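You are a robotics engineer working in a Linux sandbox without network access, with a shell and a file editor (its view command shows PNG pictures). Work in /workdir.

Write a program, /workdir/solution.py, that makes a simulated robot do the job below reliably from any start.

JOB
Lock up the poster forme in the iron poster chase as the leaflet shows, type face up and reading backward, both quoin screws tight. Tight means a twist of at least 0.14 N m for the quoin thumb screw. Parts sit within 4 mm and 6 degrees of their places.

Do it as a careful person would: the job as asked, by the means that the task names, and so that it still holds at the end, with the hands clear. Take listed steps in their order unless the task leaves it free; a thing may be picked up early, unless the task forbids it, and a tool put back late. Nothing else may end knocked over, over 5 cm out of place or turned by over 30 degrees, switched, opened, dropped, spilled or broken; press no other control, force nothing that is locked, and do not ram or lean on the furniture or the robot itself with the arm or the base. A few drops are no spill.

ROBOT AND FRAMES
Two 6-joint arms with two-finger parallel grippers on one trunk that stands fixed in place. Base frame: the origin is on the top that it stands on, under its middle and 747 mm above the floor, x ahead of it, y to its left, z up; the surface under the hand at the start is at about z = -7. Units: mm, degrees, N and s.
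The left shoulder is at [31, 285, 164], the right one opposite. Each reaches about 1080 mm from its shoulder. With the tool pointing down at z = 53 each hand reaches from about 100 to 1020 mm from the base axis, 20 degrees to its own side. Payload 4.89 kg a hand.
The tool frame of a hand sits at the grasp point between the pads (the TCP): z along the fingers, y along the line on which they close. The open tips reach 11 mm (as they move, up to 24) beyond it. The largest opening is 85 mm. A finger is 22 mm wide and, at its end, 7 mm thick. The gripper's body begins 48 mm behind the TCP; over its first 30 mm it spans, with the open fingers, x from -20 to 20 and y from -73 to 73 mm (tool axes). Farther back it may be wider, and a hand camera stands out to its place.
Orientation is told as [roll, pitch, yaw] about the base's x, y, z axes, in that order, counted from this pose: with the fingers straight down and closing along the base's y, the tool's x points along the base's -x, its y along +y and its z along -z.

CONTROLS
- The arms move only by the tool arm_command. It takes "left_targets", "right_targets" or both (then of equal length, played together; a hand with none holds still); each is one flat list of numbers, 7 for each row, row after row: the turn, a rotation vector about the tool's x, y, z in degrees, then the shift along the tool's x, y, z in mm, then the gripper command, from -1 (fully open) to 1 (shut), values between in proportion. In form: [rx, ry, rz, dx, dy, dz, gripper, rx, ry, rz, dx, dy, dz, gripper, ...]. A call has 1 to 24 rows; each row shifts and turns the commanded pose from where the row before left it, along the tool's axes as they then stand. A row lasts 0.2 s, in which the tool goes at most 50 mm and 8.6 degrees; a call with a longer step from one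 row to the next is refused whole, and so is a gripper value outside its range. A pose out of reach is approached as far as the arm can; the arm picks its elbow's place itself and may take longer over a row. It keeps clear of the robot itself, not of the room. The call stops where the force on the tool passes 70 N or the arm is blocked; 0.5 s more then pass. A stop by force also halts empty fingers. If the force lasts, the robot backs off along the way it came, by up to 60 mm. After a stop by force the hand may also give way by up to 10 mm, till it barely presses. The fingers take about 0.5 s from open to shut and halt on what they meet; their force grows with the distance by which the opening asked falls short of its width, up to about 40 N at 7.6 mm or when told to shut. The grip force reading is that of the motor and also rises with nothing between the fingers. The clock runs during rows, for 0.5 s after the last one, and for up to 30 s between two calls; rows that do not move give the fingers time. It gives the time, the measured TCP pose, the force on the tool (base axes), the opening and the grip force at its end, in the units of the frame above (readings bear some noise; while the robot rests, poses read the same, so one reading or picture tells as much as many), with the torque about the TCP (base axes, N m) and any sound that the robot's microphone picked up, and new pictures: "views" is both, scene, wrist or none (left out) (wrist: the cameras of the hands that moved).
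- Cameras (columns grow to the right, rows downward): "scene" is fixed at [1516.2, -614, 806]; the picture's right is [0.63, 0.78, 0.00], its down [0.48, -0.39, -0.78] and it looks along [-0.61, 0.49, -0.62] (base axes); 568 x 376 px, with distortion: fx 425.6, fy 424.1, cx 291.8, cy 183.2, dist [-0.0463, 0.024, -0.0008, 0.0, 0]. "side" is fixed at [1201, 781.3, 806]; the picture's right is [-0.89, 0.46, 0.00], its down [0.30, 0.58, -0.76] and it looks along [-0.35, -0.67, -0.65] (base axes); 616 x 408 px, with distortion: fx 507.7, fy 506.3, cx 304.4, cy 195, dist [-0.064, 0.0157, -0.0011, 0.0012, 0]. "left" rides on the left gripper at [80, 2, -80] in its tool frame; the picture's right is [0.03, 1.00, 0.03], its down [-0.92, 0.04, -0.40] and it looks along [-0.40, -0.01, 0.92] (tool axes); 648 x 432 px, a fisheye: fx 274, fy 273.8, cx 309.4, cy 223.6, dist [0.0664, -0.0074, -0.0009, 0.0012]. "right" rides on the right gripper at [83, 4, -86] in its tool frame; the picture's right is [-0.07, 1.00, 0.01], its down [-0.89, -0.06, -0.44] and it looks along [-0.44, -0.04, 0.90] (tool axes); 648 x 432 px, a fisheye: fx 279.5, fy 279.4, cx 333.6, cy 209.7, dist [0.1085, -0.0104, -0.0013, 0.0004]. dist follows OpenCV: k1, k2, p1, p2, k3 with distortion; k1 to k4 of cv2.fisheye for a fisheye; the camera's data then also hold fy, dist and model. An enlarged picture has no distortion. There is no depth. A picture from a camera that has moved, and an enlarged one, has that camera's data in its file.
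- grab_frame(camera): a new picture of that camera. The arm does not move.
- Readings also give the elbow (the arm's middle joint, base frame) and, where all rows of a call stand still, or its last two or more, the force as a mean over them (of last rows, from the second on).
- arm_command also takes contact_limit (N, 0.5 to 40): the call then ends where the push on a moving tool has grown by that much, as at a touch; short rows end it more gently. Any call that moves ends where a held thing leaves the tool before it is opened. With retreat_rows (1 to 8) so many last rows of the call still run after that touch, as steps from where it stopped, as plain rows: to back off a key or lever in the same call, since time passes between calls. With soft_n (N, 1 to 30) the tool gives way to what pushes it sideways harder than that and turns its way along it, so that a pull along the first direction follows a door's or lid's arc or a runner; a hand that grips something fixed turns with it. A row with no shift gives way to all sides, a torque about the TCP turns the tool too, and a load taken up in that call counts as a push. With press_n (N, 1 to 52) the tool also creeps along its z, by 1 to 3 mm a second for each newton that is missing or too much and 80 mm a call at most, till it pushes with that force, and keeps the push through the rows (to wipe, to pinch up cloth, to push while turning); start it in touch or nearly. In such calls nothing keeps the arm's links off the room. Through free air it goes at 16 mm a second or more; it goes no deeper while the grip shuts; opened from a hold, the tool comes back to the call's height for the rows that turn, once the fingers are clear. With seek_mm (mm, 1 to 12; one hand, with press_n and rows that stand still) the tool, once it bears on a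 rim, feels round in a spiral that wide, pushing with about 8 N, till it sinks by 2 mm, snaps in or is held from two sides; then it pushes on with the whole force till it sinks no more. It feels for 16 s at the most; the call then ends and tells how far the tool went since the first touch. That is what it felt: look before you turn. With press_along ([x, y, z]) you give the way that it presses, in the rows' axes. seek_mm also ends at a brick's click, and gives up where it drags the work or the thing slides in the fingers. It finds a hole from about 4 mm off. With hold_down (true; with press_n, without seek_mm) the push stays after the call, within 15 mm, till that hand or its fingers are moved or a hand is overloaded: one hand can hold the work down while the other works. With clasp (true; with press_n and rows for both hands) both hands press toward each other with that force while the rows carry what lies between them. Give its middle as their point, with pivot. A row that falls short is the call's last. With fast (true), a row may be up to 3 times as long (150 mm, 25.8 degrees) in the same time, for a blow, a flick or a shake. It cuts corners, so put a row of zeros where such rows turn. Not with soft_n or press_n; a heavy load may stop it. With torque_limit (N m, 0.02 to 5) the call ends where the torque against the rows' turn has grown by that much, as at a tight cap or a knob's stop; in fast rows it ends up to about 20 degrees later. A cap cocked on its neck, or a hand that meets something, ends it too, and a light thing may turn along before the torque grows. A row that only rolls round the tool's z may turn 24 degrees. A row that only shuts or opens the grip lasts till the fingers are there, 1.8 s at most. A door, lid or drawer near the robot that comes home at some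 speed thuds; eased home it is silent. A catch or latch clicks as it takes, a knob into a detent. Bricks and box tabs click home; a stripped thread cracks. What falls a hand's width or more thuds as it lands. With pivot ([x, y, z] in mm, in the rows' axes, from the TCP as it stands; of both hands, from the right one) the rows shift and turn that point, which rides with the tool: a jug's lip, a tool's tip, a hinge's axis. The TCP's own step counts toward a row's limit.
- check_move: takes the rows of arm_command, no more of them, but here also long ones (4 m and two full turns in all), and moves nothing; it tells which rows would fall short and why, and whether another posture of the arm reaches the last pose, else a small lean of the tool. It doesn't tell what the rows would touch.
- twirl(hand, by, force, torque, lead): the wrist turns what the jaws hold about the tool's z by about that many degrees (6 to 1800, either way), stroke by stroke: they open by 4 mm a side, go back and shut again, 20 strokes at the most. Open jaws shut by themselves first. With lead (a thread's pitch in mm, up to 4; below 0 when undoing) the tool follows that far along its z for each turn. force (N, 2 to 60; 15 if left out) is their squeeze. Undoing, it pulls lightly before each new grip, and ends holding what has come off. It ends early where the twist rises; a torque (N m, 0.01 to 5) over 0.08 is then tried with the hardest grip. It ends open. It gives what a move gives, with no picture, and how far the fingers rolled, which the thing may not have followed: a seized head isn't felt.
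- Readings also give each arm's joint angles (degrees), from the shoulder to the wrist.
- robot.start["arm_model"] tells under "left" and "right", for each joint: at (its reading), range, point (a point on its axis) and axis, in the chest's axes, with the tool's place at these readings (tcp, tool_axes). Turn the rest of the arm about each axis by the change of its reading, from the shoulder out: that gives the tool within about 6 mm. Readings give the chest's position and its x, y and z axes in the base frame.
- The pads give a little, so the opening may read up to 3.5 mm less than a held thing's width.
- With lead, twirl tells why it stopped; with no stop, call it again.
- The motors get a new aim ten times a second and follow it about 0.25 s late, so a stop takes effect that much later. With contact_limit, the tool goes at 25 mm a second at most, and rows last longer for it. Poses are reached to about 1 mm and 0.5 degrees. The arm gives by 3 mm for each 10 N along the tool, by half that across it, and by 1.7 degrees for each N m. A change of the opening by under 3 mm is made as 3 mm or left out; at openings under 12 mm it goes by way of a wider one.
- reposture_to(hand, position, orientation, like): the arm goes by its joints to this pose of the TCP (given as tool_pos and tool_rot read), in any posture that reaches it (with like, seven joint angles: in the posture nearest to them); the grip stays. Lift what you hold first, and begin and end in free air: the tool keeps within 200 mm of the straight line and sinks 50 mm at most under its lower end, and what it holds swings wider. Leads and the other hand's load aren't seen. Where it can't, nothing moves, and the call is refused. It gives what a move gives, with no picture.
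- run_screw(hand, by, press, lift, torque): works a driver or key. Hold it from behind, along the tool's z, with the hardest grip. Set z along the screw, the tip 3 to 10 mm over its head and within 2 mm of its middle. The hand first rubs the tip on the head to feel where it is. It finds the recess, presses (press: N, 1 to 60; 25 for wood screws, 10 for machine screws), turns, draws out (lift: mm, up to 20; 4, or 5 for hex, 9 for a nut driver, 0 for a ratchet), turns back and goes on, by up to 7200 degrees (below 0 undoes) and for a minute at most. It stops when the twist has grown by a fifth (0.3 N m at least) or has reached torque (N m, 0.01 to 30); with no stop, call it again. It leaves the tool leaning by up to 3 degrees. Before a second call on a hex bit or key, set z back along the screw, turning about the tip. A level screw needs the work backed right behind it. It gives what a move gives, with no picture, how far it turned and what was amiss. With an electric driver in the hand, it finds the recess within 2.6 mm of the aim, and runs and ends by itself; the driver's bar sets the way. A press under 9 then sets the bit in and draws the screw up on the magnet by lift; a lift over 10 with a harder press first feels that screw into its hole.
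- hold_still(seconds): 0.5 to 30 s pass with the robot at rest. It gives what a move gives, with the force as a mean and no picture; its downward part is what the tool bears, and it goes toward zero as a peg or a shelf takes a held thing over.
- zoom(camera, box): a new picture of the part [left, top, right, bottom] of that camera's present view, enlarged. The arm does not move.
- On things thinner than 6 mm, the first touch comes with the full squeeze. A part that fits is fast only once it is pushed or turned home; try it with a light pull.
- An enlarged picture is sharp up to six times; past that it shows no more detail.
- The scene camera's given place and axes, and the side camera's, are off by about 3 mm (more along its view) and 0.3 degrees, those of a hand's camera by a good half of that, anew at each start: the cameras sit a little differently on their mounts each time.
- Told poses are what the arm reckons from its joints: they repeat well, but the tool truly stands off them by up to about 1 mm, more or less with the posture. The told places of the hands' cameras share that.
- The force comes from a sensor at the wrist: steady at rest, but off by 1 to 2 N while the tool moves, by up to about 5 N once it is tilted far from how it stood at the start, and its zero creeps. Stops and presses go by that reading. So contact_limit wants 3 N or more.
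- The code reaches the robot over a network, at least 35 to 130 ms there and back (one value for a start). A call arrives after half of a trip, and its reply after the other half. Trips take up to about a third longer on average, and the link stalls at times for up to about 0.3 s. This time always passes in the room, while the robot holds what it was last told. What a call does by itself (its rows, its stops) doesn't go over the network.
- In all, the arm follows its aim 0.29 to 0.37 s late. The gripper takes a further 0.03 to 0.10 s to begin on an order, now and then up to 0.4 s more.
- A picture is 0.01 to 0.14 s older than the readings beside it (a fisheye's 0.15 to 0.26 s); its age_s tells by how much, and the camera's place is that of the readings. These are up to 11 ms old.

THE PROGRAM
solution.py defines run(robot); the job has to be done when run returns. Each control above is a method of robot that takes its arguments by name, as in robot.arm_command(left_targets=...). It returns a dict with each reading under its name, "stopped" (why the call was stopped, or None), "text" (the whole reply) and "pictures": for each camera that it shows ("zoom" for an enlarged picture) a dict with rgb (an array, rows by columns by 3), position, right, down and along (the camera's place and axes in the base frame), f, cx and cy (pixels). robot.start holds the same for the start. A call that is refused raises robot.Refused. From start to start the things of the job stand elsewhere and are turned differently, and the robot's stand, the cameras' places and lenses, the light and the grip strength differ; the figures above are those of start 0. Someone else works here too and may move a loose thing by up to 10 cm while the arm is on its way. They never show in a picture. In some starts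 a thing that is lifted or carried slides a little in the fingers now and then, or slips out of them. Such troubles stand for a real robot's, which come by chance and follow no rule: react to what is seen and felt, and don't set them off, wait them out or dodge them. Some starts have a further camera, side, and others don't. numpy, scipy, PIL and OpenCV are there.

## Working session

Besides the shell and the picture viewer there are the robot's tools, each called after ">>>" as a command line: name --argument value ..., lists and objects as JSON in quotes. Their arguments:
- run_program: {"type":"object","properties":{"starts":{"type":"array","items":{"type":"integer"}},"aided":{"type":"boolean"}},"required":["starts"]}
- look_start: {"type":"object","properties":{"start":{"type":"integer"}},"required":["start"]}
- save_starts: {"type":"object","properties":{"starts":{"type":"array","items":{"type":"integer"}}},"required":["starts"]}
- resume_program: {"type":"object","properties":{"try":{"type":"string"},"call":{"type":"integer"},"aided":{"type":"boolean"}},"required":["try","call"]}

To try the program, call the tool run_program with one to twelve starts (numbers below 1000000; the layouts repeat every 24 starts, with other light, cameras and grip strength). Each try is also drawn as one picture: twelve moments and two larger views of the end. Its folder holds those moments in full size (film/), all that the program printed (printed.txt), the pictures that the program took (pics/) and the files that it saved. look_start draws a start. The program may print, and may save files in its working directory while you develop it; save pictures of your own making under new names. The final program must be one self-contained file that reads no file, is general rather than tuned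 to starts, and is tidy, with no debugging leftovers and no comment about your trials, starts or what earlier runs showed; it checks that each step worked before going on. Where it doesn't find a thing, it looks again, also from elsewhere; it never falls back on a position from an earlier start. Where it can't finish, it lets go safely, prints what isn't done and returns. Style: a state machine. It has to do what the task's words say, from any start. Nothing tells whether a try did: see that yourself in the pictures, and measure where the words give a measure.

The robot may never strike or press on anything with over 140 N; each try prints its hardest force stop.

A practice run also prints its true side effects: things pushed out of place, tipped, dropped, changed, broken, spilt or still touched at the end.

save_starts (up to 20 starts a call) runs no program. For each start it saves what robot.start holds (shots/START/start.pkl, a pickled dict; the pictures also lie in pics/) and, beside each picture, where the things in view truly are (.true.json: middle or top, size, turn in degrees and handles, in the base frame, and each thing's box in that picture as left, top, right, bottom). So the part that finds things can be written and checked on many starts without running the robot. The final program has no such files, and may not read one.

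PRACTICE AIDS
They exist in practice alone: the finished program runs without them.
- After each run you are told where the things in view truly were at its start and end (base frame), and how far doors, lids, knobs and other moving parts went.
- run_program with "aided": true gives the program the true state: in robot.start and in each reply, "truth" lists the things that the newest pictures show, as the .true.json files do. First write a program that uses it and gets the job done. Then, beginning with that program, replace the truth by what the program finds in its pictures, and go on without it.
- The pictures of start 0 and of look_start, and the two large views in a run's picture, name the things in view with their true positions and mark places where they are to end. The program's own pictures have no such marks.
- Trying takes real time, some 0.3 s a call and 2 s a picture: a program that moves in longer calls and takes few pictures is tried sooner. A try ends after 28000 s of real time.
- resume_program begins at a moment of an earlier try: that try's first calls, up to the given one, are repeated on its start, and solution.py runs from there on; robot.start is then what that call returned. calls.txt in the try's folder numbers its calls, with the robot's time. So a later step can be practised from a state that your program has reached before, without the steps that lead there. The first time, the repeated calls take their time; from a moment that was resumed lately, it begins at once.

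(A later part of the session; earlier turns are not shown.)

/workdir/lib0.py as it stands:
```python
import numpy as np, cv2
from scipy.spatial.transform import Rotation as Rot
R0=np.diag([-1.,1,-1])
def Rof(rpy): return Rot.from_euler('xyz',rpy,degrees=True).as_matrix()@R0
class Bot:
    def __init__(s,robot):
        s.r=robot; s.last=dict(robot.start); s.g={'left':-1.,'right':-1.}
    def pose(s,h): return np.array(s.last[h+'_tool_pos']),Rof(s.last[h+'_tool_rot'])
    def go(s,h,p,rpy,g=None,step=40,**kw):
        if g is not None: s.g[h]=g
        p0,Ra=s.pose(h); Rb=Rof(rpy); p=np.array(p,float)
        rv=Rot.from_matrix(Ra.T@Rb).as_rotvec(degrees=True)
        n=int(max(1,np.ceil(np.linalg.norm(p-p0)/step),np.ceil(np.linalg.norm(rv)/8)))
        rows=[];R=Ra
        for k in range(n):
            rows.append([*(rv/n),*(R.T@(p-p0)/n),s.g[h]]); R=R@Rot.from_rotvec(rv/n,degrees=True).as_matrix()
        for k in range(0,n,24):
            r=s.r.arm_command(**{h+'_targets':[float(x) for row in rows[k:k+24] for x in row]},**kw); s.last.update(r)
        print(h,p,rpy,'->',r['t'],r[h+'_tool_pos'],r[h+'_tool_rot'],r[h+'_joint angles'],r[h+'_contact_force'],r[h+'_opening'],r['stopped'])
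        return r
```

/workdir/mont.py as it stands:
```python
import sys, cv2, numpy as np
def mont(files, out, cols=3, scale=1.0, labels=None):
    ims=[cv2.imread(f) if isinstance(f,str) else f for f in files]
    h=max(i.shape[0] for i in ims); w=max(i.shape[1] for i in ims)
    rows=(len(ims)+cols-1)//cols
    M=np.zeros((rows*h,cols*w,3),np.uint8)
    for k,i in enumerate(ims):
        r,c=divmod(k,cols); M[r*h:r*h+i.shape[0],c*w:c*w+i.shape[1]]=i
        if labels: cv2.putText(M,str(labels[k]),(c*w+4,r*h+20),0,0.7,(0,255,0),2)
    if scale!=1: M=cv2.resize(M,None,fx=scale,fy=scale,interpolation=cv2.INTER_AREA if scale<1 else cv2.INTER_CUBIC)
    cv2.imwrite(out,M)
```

View /workdir/v/a.png

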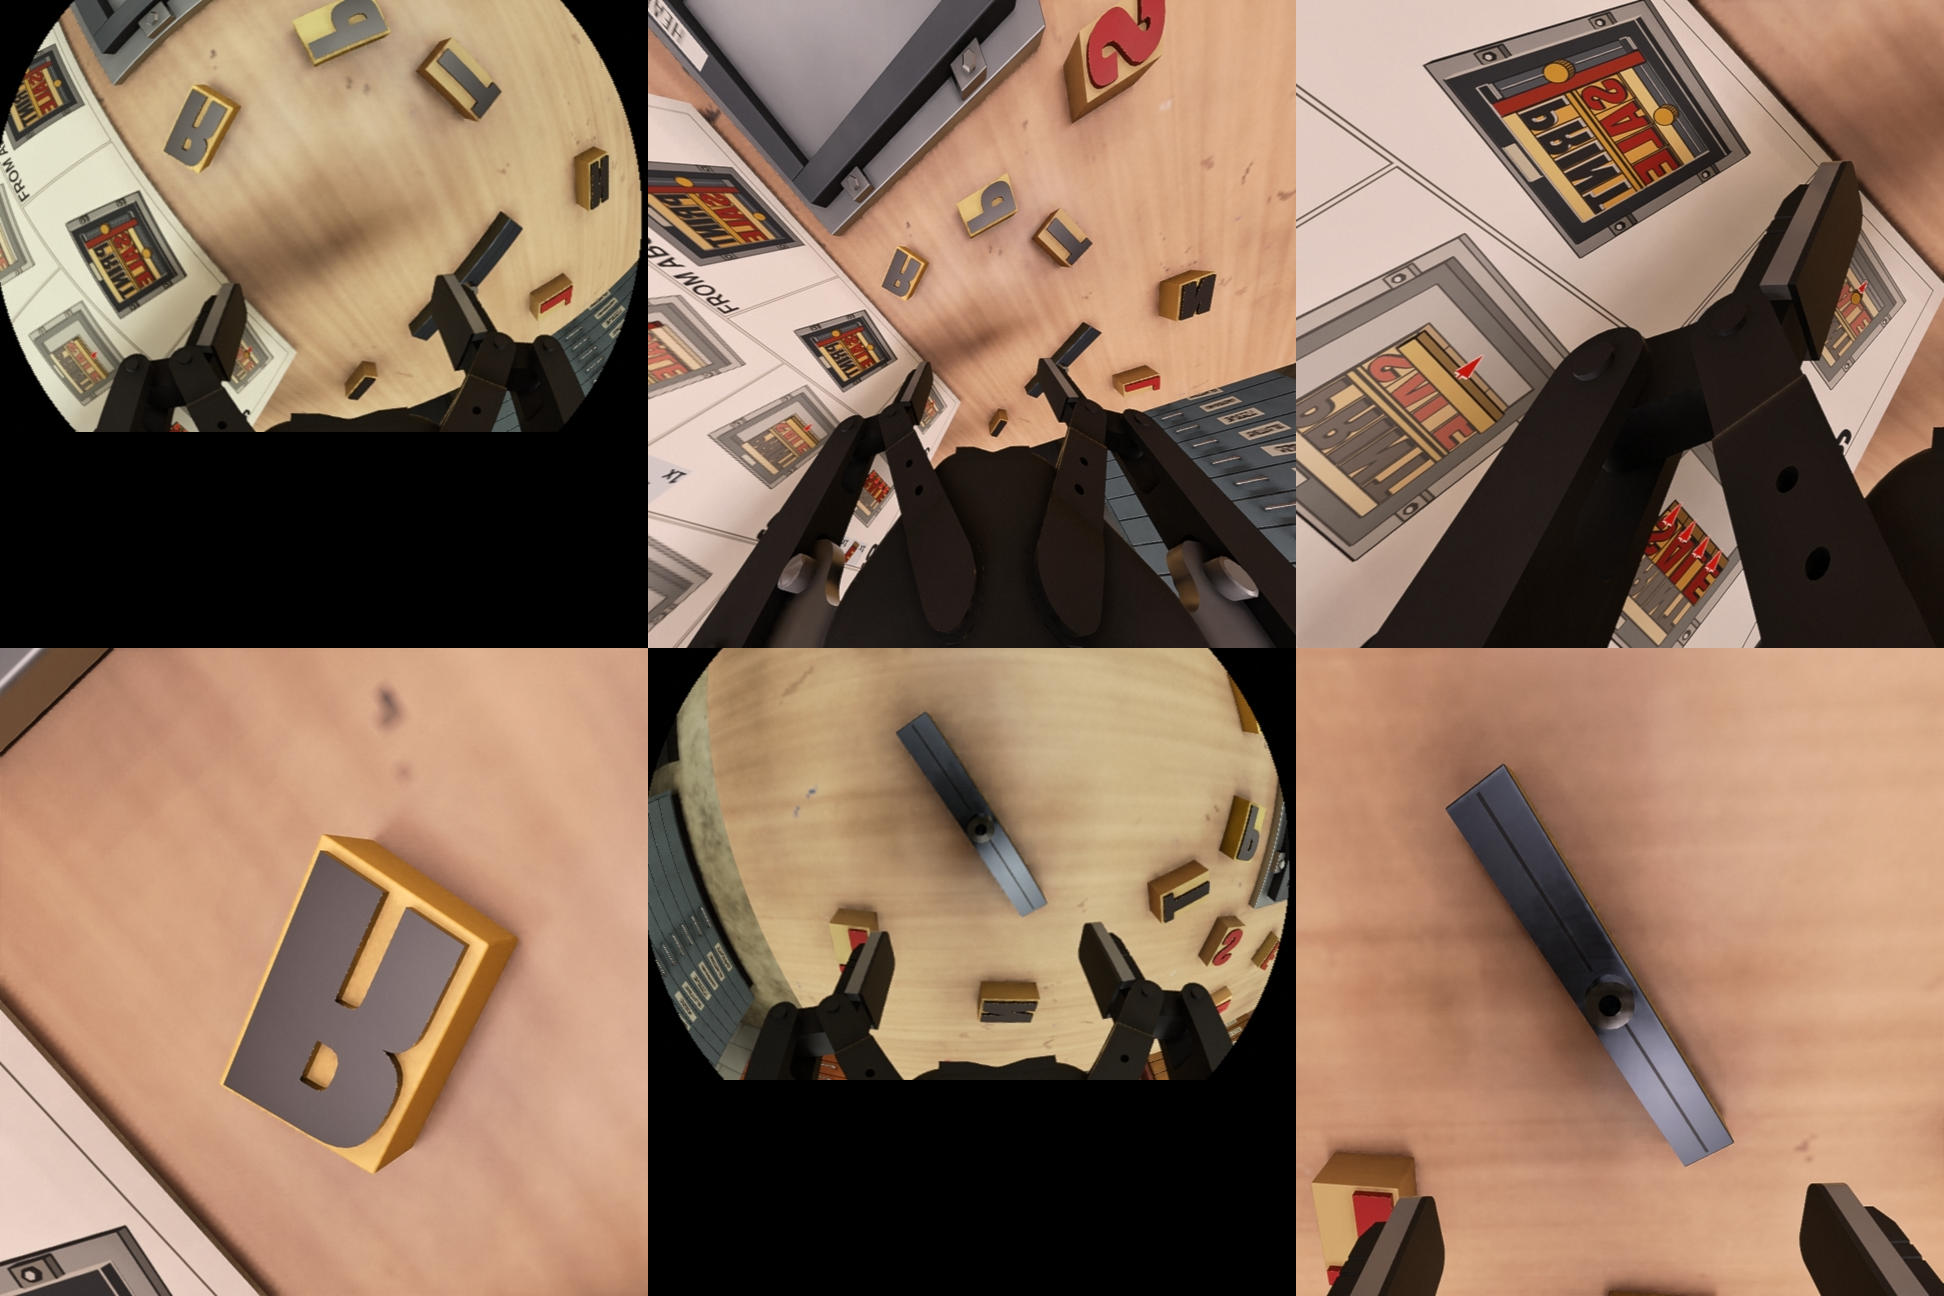

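View /workdir/v/b.png

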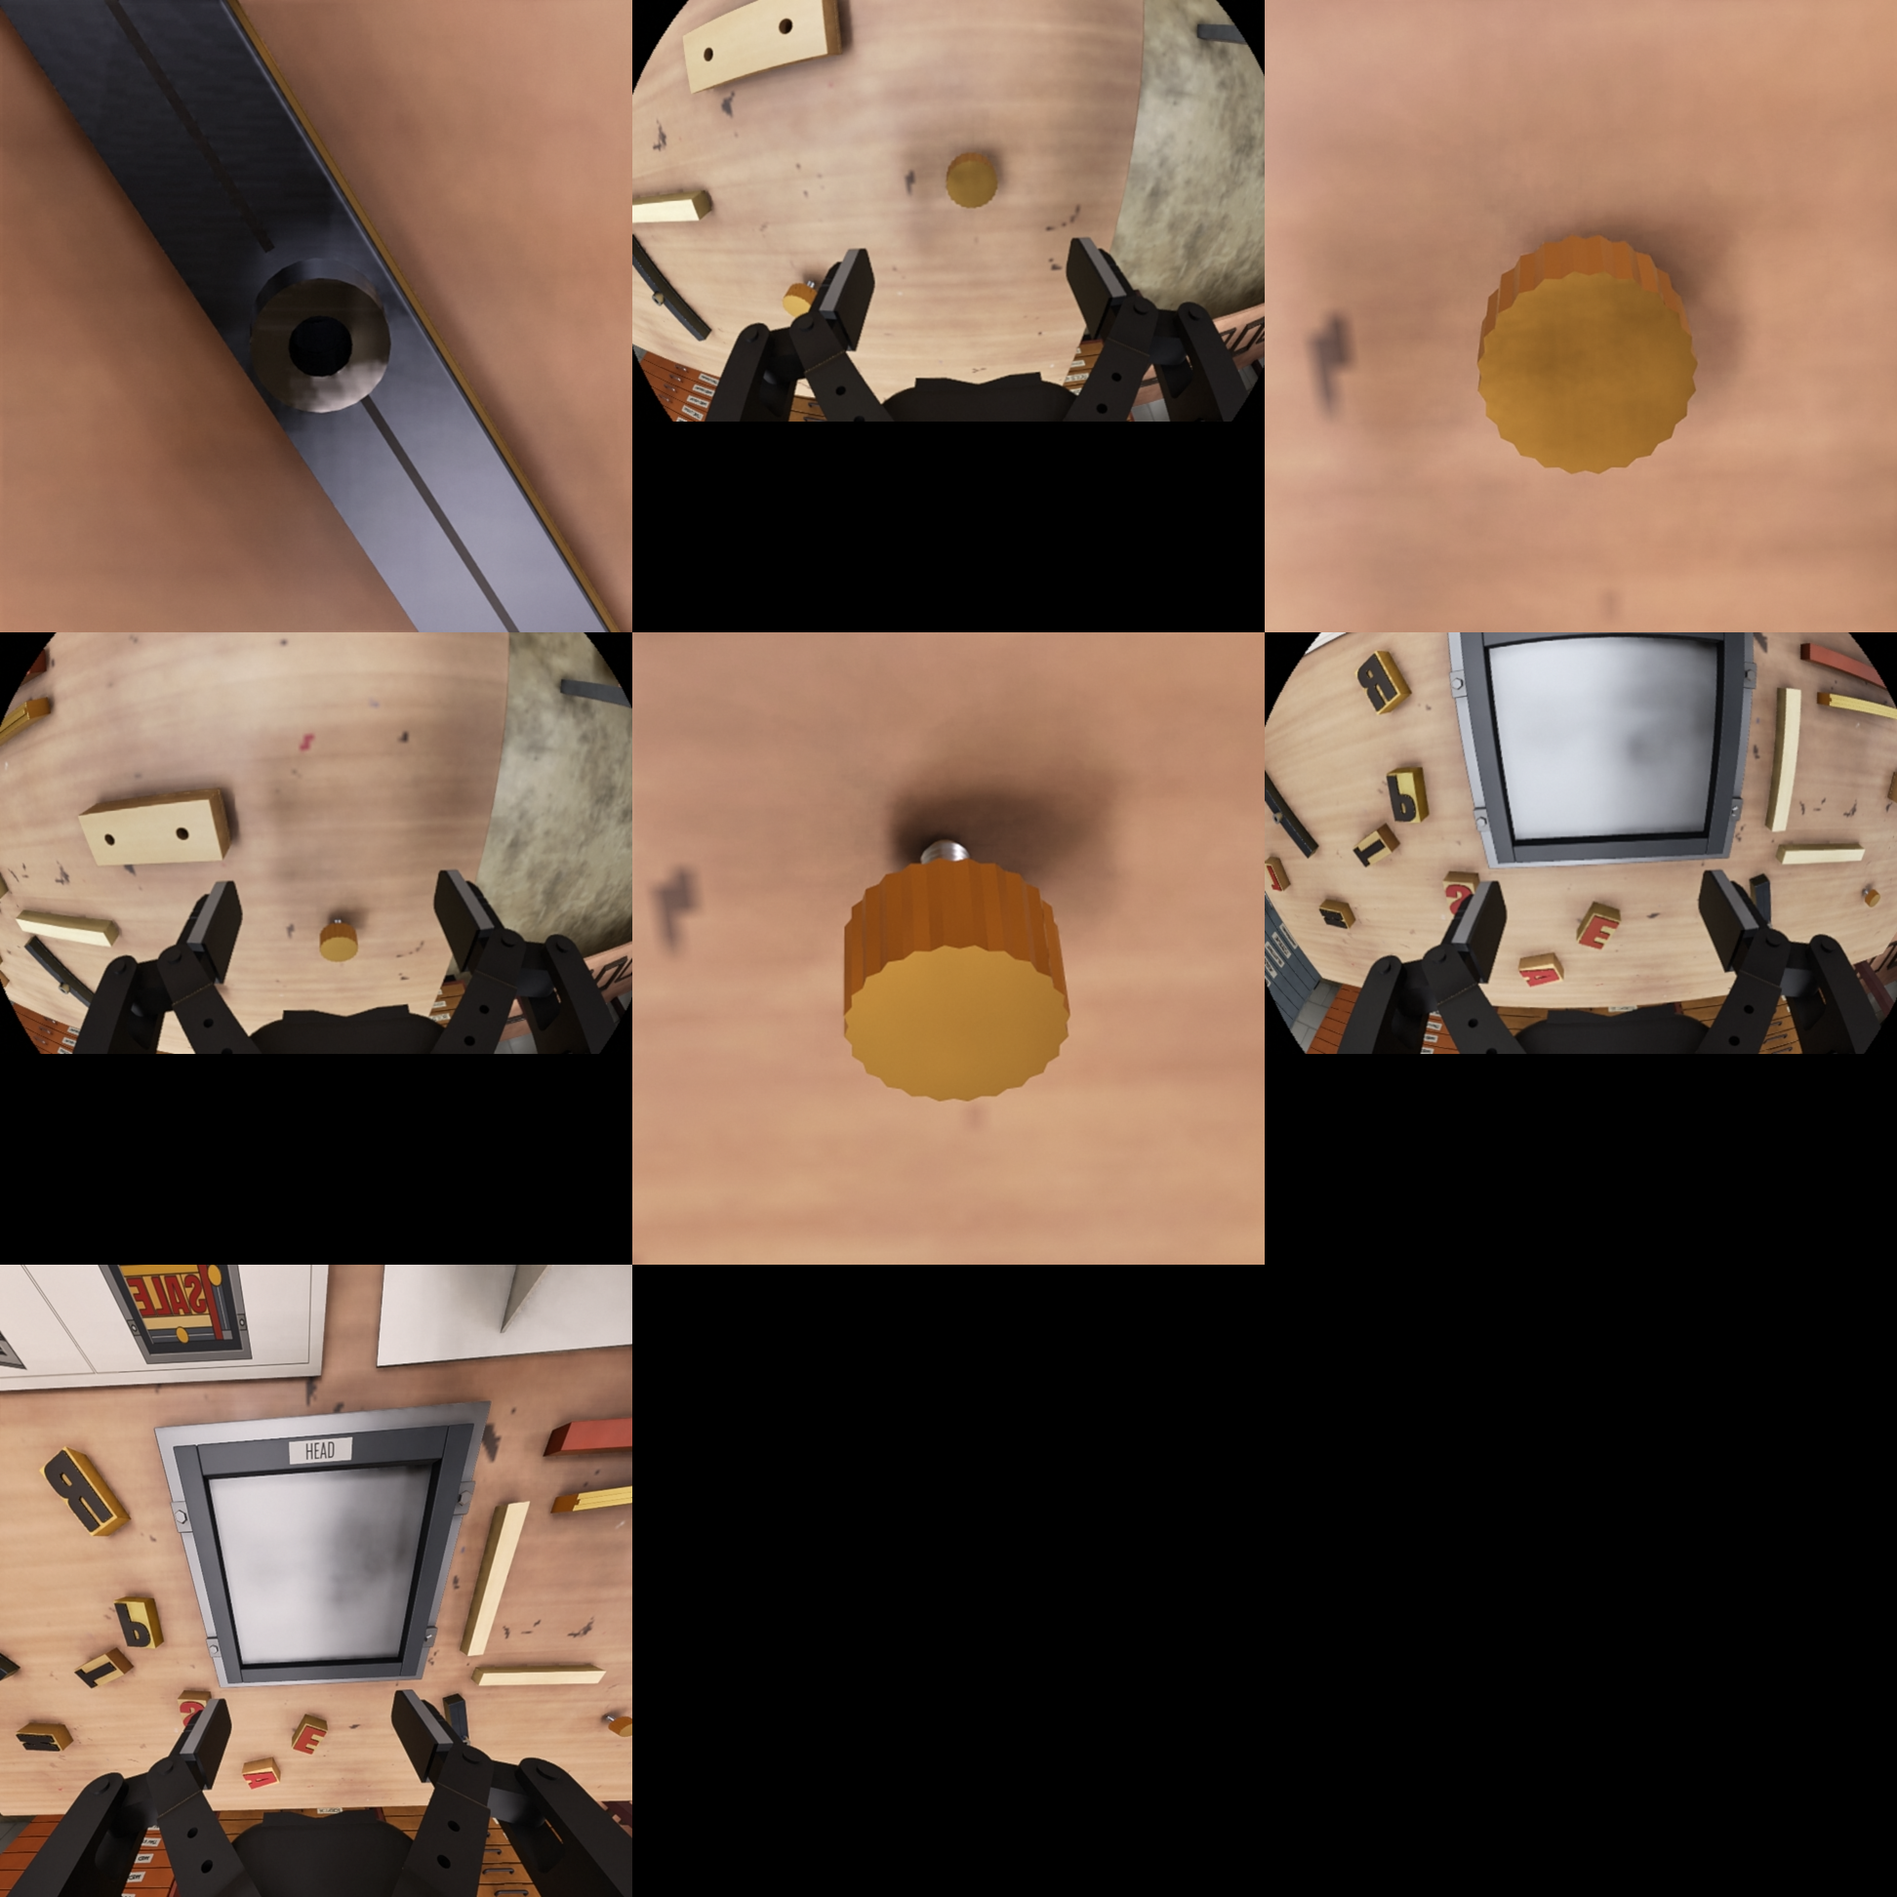

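```bash
cd /workdir; cat lib0.py > solution.py; cat >> solution.py <<'E'
def proj(c,P):
    d=np.array(P,float)-c['position']; x,y,z=d@c['right'],d@c['down'],d@c['along']
    r=np.hypot(x,y); th=np.arctan2(r,z); k=c['dist']; td=th*(1+k[0]*th**2+k[1]*th**4+k[2]*th**6+k[3]*th**8)
    return c['cx']+c['f']*td*x/r, c['cy']+c['fy']*td*y/r
def run(robot):
    b=Bot(robot)
    def zoom(h,c,P,w):
        u,v=proj(c,P); u=np.clip(u,w*.5,648-w*.5); v=np.clip(v,w/2,432-w/2)
        box=[int(u-w*.5),int(v-w/2),int(u+w*.5),int(v+w/2)]
        r=robot.zoom(camera=h,box=box); p=r['pictures']['zoom']
        print(box,p['f'],p['cx'],p['cy'])
    b.go('right',[560,-200,380],[0,0,0])
    b.go('right',[800,-200,380],[0,0,0])
    b.go('right',[800,-200,300],[0,0,-150])
    r=b.go('right',[730,-110,50],[0,-20,-150],views='wrist')
    c=r['pictures']['right']
    zoom('right',c,[605,-75,45],170)
    r=b.go('right',[730,-240,50],[0,-20,-150],views='wrist')
    c=r['pictures']['right']
    zoom('right',c,[605,-200,45],170)
    zoom('right',c,[605,-320,45],170)
    r=b.go('right',[700,-130,130],[0,-20,-150],views='wrist')
    c=r['pictures']['right']
    zoom('right',c,[570,-60,120],140)
    zoom('right',c,[570,-150,120],140)
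    r=b.go('right',[670,-180,200],[0,-20,-150],views='wrist')
    c=r['pictures']['right']
    zoom('right',c,[535,-150,190],140)
    zoom('right',c,[535,-60,190],140)
    zoom('right',c,[535,-240,190],140)
E
```

```text
(no output)
```

>>> run_program --starts '[5]' --aided true

```text
start 5: the program ran to its end; ended at 16 s after 15 calls; force stops 0; side effects: none; picture: runs/006_start5/film.png
truly, at the start (base frame, mm): poster letter p middle [810.0, -160.0, 10.0], turned -97.0 degrees; poster letter r middle [704.0, -161.0, 10.0], turned 113.0 degrees; poster letter i middle [666.0, -444.0, 10.0], turned -52.0 degrees; poster letter n middle [961.0, -356.0, 10.0], turned 173.0 degrees; poster letter t middle [860.0, -223.0, 10.0], turned -159.0 degrees; poster letter s middle [927.0, -132.0, 10.0], turned -97.0 degrees; poster letter a middle [1054.0, -65.0, 10.0], turned 14.0 degrees; poster letter l middle [891.0, -469.0, 10.0], turned 83.0 degrees; poster letter e middle [977.0, 10.0, 10.0], turned -116.0 degrees; beech furniture stick middle [900.0, 278.0, 6.0], turned 88.0 degrees; beech furniture stick middle [798.0, 190.0, 6.0], turned 3.0 degrees; brass rule middle [729.0, 295.0, 10.0], turned 93.0 degrees; red side stick middle [694.0, 284.0, 6.0], turned 89.0 degrees; steel quoin middle [992.0, 215.0, 10.0], turned -160.0 degrees; steel quoin middle [804.0, -375.0, 10.0], turned 30.0 degrees; quoin thumb screw middle [896.0, 529.0, 11.0], turned -56.0 degrees
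truly, at the end (base frame, mm): poster letter p middle [810.0, -160.0, 10.0], turned -97.0 degrees; poster letter r middle [704.0, -161.0, 10.0], turned 113.0 degrees; poster letter i middle [666.0, -444.0, 10.0], turned -52.0 degrees; poster letter n middle [961.0, -356.0, 10.0], turned 173.0 degrees; poster letter t middle [860.0, -223.0, 10.0], turned -159.0 degrees; poster letter s middle [927.0, -132.0, 10.0], turned -97.0 degrees; poster letter a middle [1054.0, -65.0, 10.0], turned 14.0 degrees; poster letter l middle [891.0, -469.0, 10.0], turned 83.0 degrees; poster letter e middle [977.0, 10.0, 10.0], turned -116.0 degrees; beech furniture stick middle [900.0, 278.0, 6.0], turned 88.0 degrees; beech furniture stick middle [798.0, 190.0, 6.0], turned 3.0 degrees; brass rule middle [729.0, 295.0, 10.0], turned 93.0 degrees; red side stick middle [694.0, 284.0, 6.0], turned 89.0 degrees; steel quoin middle [992.0, 215.0, 10.0], turned -160.0 degrees; steel quoin middle [804.0, -375.0, 10.0], turned 30.0 degrees; quoin thumb screw middle [896.0, 529.0, 11.0], turned -56.0 degrees
right [ 560. -200.  380.] [0, 0, 0] -> 1.4 [559.7, -200.1, 380.1] [0.1, 0.0, 0.0] [9.5, 5.2, 0.0, 79.7, 85.0, 89.9, 9.5] [0.0, 0.1, -1.1] 85.3 None
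right [ 800. -200.  380.] [0, 0, 0] -> 3.6 [800.6, -200.6, 379.9] [0.0, 0.0, 0.0] [6.5, 45.4, 0.0, 20.6, 66.0, 90.0, 6.5] [-0.7, -0.5, 0.3] 85.3 None
right [ 800. -200.  300.] [0, 0, -150] -> 8.3 [800.3, -200.7, 300.5] [0.1, 0.0, -150.1] [6.5, 39.8, 0.0, 42.6, 82.4, 90.1, 156.6] [-1.2, -0.4, 0.0] 85.3 None
right [ 730. -110.   50.] [0, -20, -150] -> 10.5 [729.2, -109.3, 50.2] [-0.2, -20.1, -149.9] [16.0, 52.9, 0.0, 53.3, 86.6, 94.6, 166.7] [-0.9, -0.9, -0.7] 85.3 None
[125, 262, 295, 432] 654.5 682.8 -109.2
right [ 730. -240.   50.] [0, -20, -150] -> 12.3 [730.7, -240.2, 49.8] [0.1, -20.0, -150.0] [6.7, 46.0, 0.0, 66.5, 94.1, 97.9, 158.0] [-1.2, -0.5, 0.0] 85.3 None
[117, 262, 287, 432] 636.7 703.9 -106.5
[259, 262, 429, 432] 790.4 221.6 -132.3
right [ 700. -130.  130.] [0, -20, -150] -> 14.2 [699.2, -129.9, 130.2] [0.3, -20.0, -150.1] [15.2, 43.9, 0.0, 57.8, 82.4, 95.3, 166.1] [-0.9, -1.3, -0.8] 85.3 None
[94, 271, 234, 411] 700.7 857.3 -125.5
[207, 292, 347, 432] 915.1 492.7 -252.8
right [ 670. -180.  200.] [0, -20, -150] -> 15.9 [669.8, -180.7, 199.7] [-0.3, -19.9, -149.8] [11.8, 34.7, 0.0, 63.2, 78.8, 95.8, 162.7] [-0.8, -0.6, -0.6] 85.3 None
[143, 285, 283, 425] 814.9 724.9 -204.4
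[33, 251, 173, 391] 323.0 692.5 -44.8
[248, 292, 388, 432] 964.4 318.9 -265.6
```

```bash
cd /workdir; cat runs/006_start5/printed.txt; ls runs/006_start5/pics/*zoom.png; python3 -c "
from mont import *
import glob
f=sorted(glob.glob('runs/006_start5/pics/*zoom.png'))
mont(f,'v/a.png',4,0.7)
"
```

```text
right [ 560. -200.  380.] [0, 0, 0] -> 1.4 [559.7, -200.1, 380.1] [0.1, 0.0, 0.0] [9.5, 5.2, 0.0, 79.7, 85.0, 89.9, 9.5] [0.0, 0.1, -1.1] 85.3 None
right [ 800. -200.  380.] [0, 0, 0] -> 3.6 [800.6, -200.6, 379.9] [0.0, 0.0, 0.0] [6.5, 45.4, 0.0, 20.6, 66.0, 90.0, 6.5] [-0.7, -0.5, 0.3] 85.3 None
right [ 800. -200.  300.] [0, 0, -150] -> 8.3 [800.3, -200.7, 300.5] [0.1, 0.0, -150.1] [6.5, 39.8, 0.0, 42.6, 82.4, 90.1, 156.6] [-1.2, -0.4, 0.0] 85.3 None
right [ 730. -110.   50.] [0, -20, -150] -> 10.5 [729.2, -109.3, 50.2] [-0.2, -20.1, -149.9] [16.0, 52.9, 0.0, 53.3, 86.6, 94.6, 166.7] [-0.9, -0.9, -0.7] 85.3 None
[125, 262, 295, 432] 654.5 682.8 -109.2
right [ 730. -240.   50.] [0, -20, -150] -> 12.3 [730.7, -240.2, 49.8] [0.1, -20.0, -150.0] [6.7, 46.0, 0.0, 66.5, 94.1, 97.9, 158.0] [-1.2, -0.5, 0.0] 85.3 None
[117, 262, 287, 432] 636.7 703.9 -106.5
[259, 262, 429, 432] 790.4 221.6 -132.3
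right [ 700. -130.  130.] [0, -20, -150] -> 14.2 [699.2, -129.9, 130.2] [0.3, -20.0, -150.1] [15.2, 43.9, 0.0, 57.8, 82.4, 95.3, 166.1] [-0.9, -1.3, -0.8] 85.3 None
[94, 271, 234, 411] 700.7 857.3 -125.5
[207, 292, 347, 432] 915.1 492.7 -252.8
right [ 670. -180.  200.] [0, -20, -150] -> 15.9 [669.8, -180.7, 199.7] [-0.3, -19.9, -149.8] [11.8, 34.7, 0.0, 63.2, 78.8, 95.8, 162.7] [-0.8, -0.6, -0.6] 85.3 None
[143, 285, 283, 425] 814.9 724.9 -204.4
[33, 251, 173, 391] 323.0 692.5 -44.8
[248, 292, 388, 432] 964.4 318.9 -265.6
runs/006_start5/pics/006_zoom.png
runs/006_start5/pics/008_zoom.png
runs/006_start5/pics/009_zoom.png
runs/006_start5/pics/012_zoom.png
runs/006_start5/pics/013_zoom.png
runs/006_start5/pics/015_zoom.png
runs/006_start5/pics/016_zoom.png
runs/006_start5/pics/017_zoom.png
```

View /workdir/v/a.png

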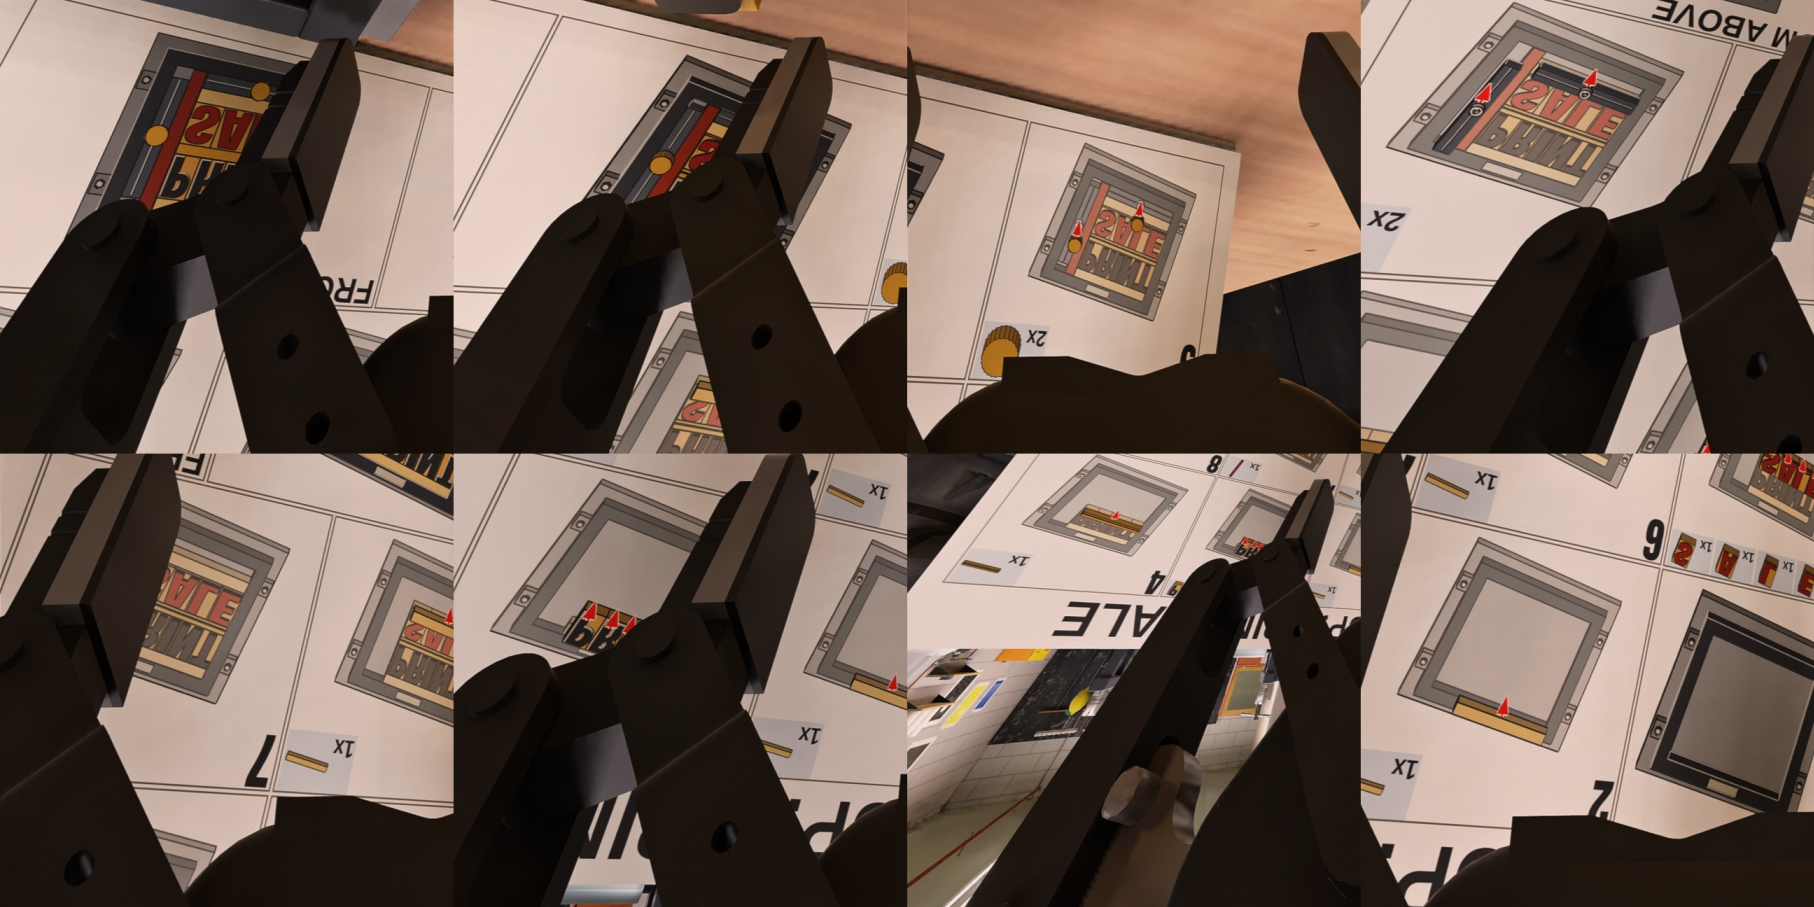

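```bash
cd /workdir; python3 - <<'E'
s=open('solution.py').read()
s=s[:s.index("    r=b.go('right',[730,-110,50]")]+'''
    r=b.go('right',[635,-85,140],[0,-35,-150],views='wrist')
    c=r['pictures']['right']
    zoom('right',c,[605,-75,45],190)
    zoom('right',c,[605,-75,45],300)
    r=b.go('right',[635,-210,140],[0,-35,-150],views='wrist')
    c=r['pictures']['right']
    zoom('right',c,[605,-200,45],190)
    r=b.go('right',[605,-85,220],[0,-35,-150],views='wrist')
    c=r['pictures']['right']
    zoom('right',c,[570,-50,120],170)
    zoom('right',c,[570,-150,120],170)
    r=b.go('right',[575,-160,290],[0,-35,-150],views='wrist')
    c=r['pictures']['right']
    zoom('right',c,[535,-150,195],190)
'''
open('solution.py','w').write(s)
E
```

```text
(no output)
```

>>> run_program --starts '[5]' --aided true

```text
start 5: the program ran to its end; ended at 16 s after 13 calls; force stops 0; side effects: none; picture: runs/007_start5/film.png
truly, at the start (base frame, mm): poster letter p middle [810.0, -160.0, 10.0], turned -97.0 degrees; poster letter r middle [704.0, -161.0, 10.0], turned 113.0 degrees; poster letter i middle [666.0, -444.0, 10.0], turned -52.0 degrees; poster letter n middle [961.0, -356.0, 10.0], turned 173.0 degrees; poster letter t middle [860.0, -223.0, 10.0], turned -159.0 degrees; poster letter s middle [927.0, -132.0, 10.0], turned -97.0 degrees; poster letter a middle [1054.0, -65.0, 10.0], turned 14.0 degrees; poster letter l middle [891.0, -469.0, 10.0], turned 83.0 degrees; poster letter e middle [977.0, 10.0, 10.0], turned -116.0 degrees; beech furniture stick middle [900.0, 278.0, 6.0], turned 88.0 degrees; beech furniture stick middle [798.0, 190.0, 6.0], turned 3.0 degrees; brass rule middle [729.0, 295.0, 10.0], turned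 93.0 degrees; red side stick middle [694.0, 284.0, 6.0], turned 89.0 degrees; steel quoin middle [992.0, 215.0, 10.0], turned -160.0 degrees; steel quoin middle [804.0, -375.0, 10.0], turned 30.0 degrees; quoin thumb screw middle [896.0, 529.0, 11.0], turned -56.0 degrees
truly, at the end (base frame, mm): poster letter p middle [810.0, -160.0, 10.0], turned -97.0 degrees; poster letter r middle [704.0, -161.0, 10.0], turned 113.0 degrees; poster letter i middle [666.0, -444.0, 10.0], turned -52.0 degrees; poster letter n middle [961.0, -356.0, 10.0], turned 173.0 degrees; poster letter t middle [860.0, -223.0, 10.0], turned -159.0 degrees; poster letter s middle [927.0, -132.0, 10.0], turned -97.0 degrees; poster letter a middle [1054.0, -65.0, 10.0], turned 14.0 degrees; poster letter l middle [891.0, -469.0, 10.0], turned 83.0 degrees; poster letter e middle [977.0, 10.0, 10.0], turned -116.0 degrees; beech furniture stick middle [900.0, 278.0, 6.0], turned 88.0 degrees; beech furniture stick middle [798.0, 190.0, 6.0], turned 3.0 degrees; brass rule middle [729.0, 295.0, 10.0], turned 93.0 degrees; red side stick middle [694.0, 284.0, 6.0], turned 89.0 degrees; steel quoin middle [992.0, 215.0, 10.0], turned -160.0 degrees; steel quoin middle [804.0, -375.0, 10.0], turned 30.0 degrees; quoin thumb screw middle [896.0, 529.0, 11.0], turned -56.0 degrees
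right [ 560. -200.  380.] [0, 0, 0] -> 1.4 [560.0, -200.1, 380.3] [0.1, 0.0, 0.0] [9.5, 5.3, 0.0, 79.6, 84.9, 89.9, 9.5] [-0.5, 0.0, -1.3] 85.3 None
right [ 800. -200.  380.] [0, 0, 0] -> 3.6 [800.3, -200.7, 379.3] [0.0, 0.0, 0.0] [6.5, 45.2, 0.0, 20.9, 66.1, 90.0, 6.5] [-0.6, -0.9, 0.0] 85.3 None
right [ 800. -200.  300.] [0, 0, -150] -> 8.3 [800.5, -200.6, 300.3] [0.0, -0.2, -149.9] [6.5, 39.9, 0.0, 42.4, 82.2, 90.1, 156.5] [-1.2, -0.4, -0.1] 85.3 None
right [635. -85. 140.] [0, -35, -150] -> 10.5 [635.1, -84.9, 139.7] [0.4, -34.7, -150.1] [20.7, 48.9, 0.0, 48.2, 62.8, 95.7, 172.4] [-1.0, -1.0, -1.0] 85.3 None
[197, 72, 387, 262] 867.4 414.9 494.3
[142, 17, 442, 317] 465.3 391.3 446.8
right [ 635. -210.  140.] [0, -35, -150] -> 12.4 [634.2, -209.9, 139.3] [-0.5, -35.1, -149.7] [11.5, 40.1, 0.0, 64.1, 70.4, 100.1, 164.5] [-1.3, -1.0, -0.6] 85.3 None
[200, 71, 390, 261] 868.0 403.9 497.6
right [605. -85. 220.] [0, -35, -150] -> 14.2 [605.7, -84.4, 219.8] [0.6, -34.8, -150.2] [21.5, 43.5, 0.0, 46.1, 55.1, 95.3, 173.2] [-1.0, -1.7, -1.0] 85.3 None
[168, 71, 338, 241] 929.7 573.9 553.7
[294, 109, 464, 279] 974.1 80.8 406.7
right [ 575. -160.  290.] [0, -35, -150] -> 16.0 [574.9, -160.5, 289.9] [-0.3, -35.2, -150.3] [16.5, 32.7, 0.0, 53.9, 52.2, 97.3, 169.1] [-0.9, -0.7, -0.4] 85.3 None
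[192, 79, 382, 269] 871.6 432.9 470.2
```

```bash
cd /workdir; ls runs/007_start5/pics/*zoom.png; python3 -c "
from mont import *
import glob
f=sorted(glob.glob('runs/007_start5/pics/*zoom.png'))
mont([cv2.imread(x)[::-1,::-1] for x in f],'v/a.png',3,1)
"
```

```text
runs/007_start5/pics/006_zoom.png
runs/007_start5/pics/007_zoom.png
runs/007_start5/pics/009_zoom.png
runs/007_start5/pics/012_zoom.png
runs/007_start5/pics/013_zoom.png
runs/007_start5/pics/015_zoom.png
```

View /workdir/v/a.png

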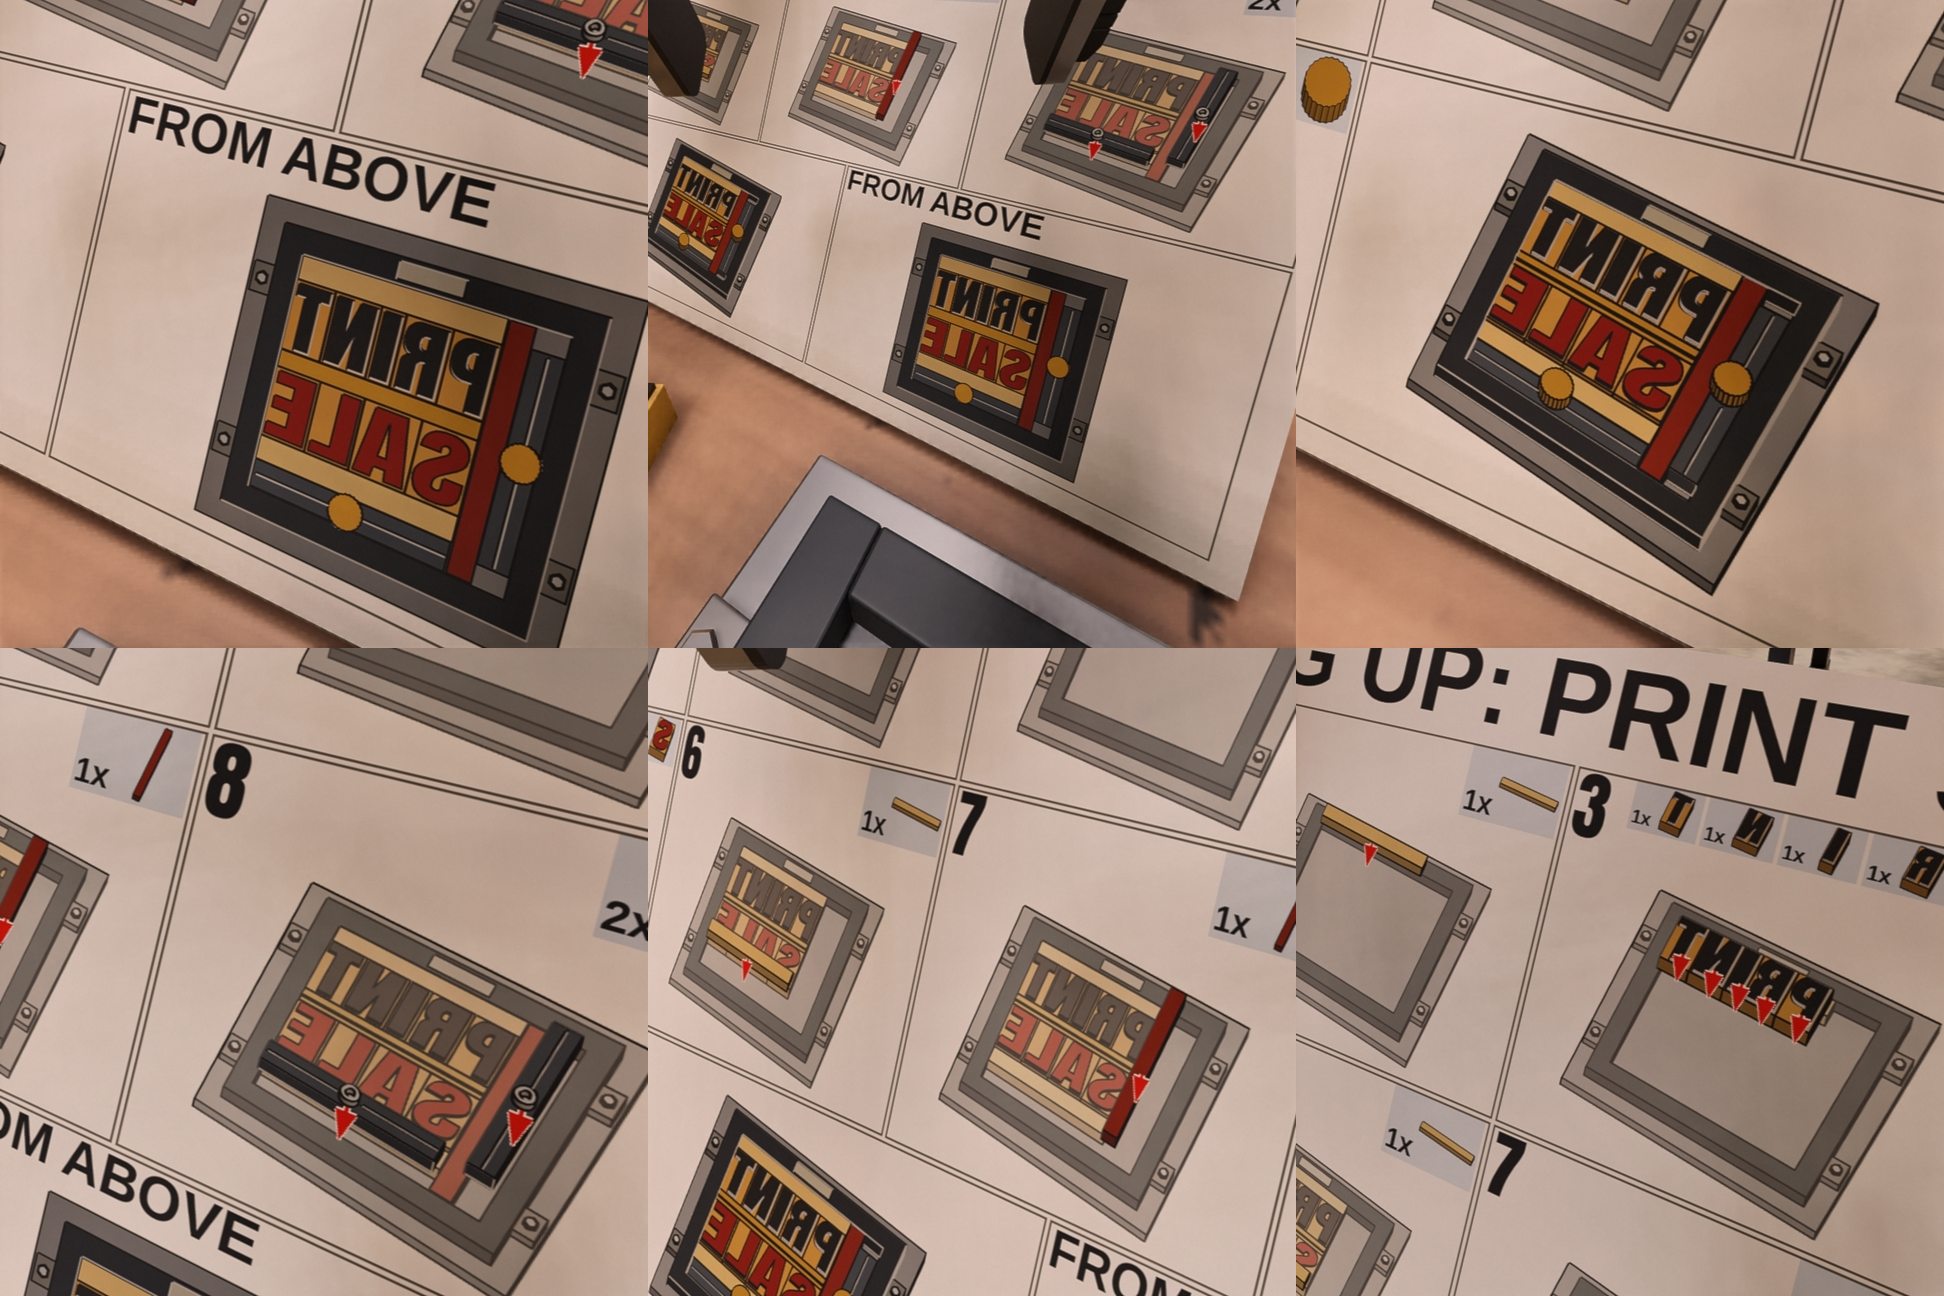

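```bash
cd /workdir; cat > dev.py <<'E'
import json,glob,pickle,numpy as np,cv2
from mont import mont
def load(png):
    c=json.load(open(png[:-4]+'.json'))
    for k in ('position','right','down','along','dist'):
        if k in c: c[k]=np.array(c[k],float)
    c['rgb']=cv2.imread(png)[...,::-1].copy(); return c
def proj(c,P):
    d=np.asarray(P,float)-c['position']; x,y,z=d@c['right'],d@c['down'],d@c['along']
    fy=c.get('fy',c['f']); k=c.get('dist')
    if c.get('model')=='fisheye':
        r=np.hypot(x,y)+1e-9; th=np.arctan2(r,z); td=th*(1+k[0]*th**2+k[1]*th**4+k[2]*th**6+k[3]*th**8); a,b=td*x/r,td*y/r
    else:
        a,b=x/z,y/z
        if k is not None:
            r2=a*a+b*b; m=1+k[0]*r2+k[1]*r2*r2
            a,b=a*m+2*k[2]*a*b+k[3]*(r2+2*a*a), b*m+k[2]*(r2+2*b*b)+2*k[3]*a*b
    return np.stack([c['cx']+c['f']*a,c['cy']+fy*b],-1)
def ortho(c,x0,y0,z,half,res,yaw=0):
    g=np.arange(-half,half,res); A,B=np.meshgrid(g,g,indexing='ij'); t=np.radians(yaw)
    X=x0+A*np.cos(t)-B*np.sin(t); Y=y0+A*np.sin(t)+B*np.cos(t)
    uv=proj(c,np.stack([X,Y,0*X+z],-1)).astype('f4')
    return cv2.remap(c['rgb'][...,::-1].copy(),uv[...,0],uv[...,1],cv2.INTER_CUBIC)
E
python3 - <<'E'
from dev import *
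im=cv2.imread('runs/007_start5/pics/006_zoom.png')[::-1,::-1].copy()
src=np.float32([[302,254],[574,338],[505,599],[246,486]])
W,H=172,182;S=4.4
dst=np.float32([[0,0],[W,0],[W,H],[0,H]])*S+50
o=cv2.warpPerspective(im,cv2.getPerspectiveTransform(src,dst),(900,900),flags=cv2.INTER_CUBIC)
o=(255*(o/255.)**0.6).astype('u1')
c=load('runs/005_start5/pics/024_zoom.png')
o2=ortho(c,780,10,20,150,1/3)
mont([o,o2],'v/a.png',2)
E
```

```text
(no output)
```

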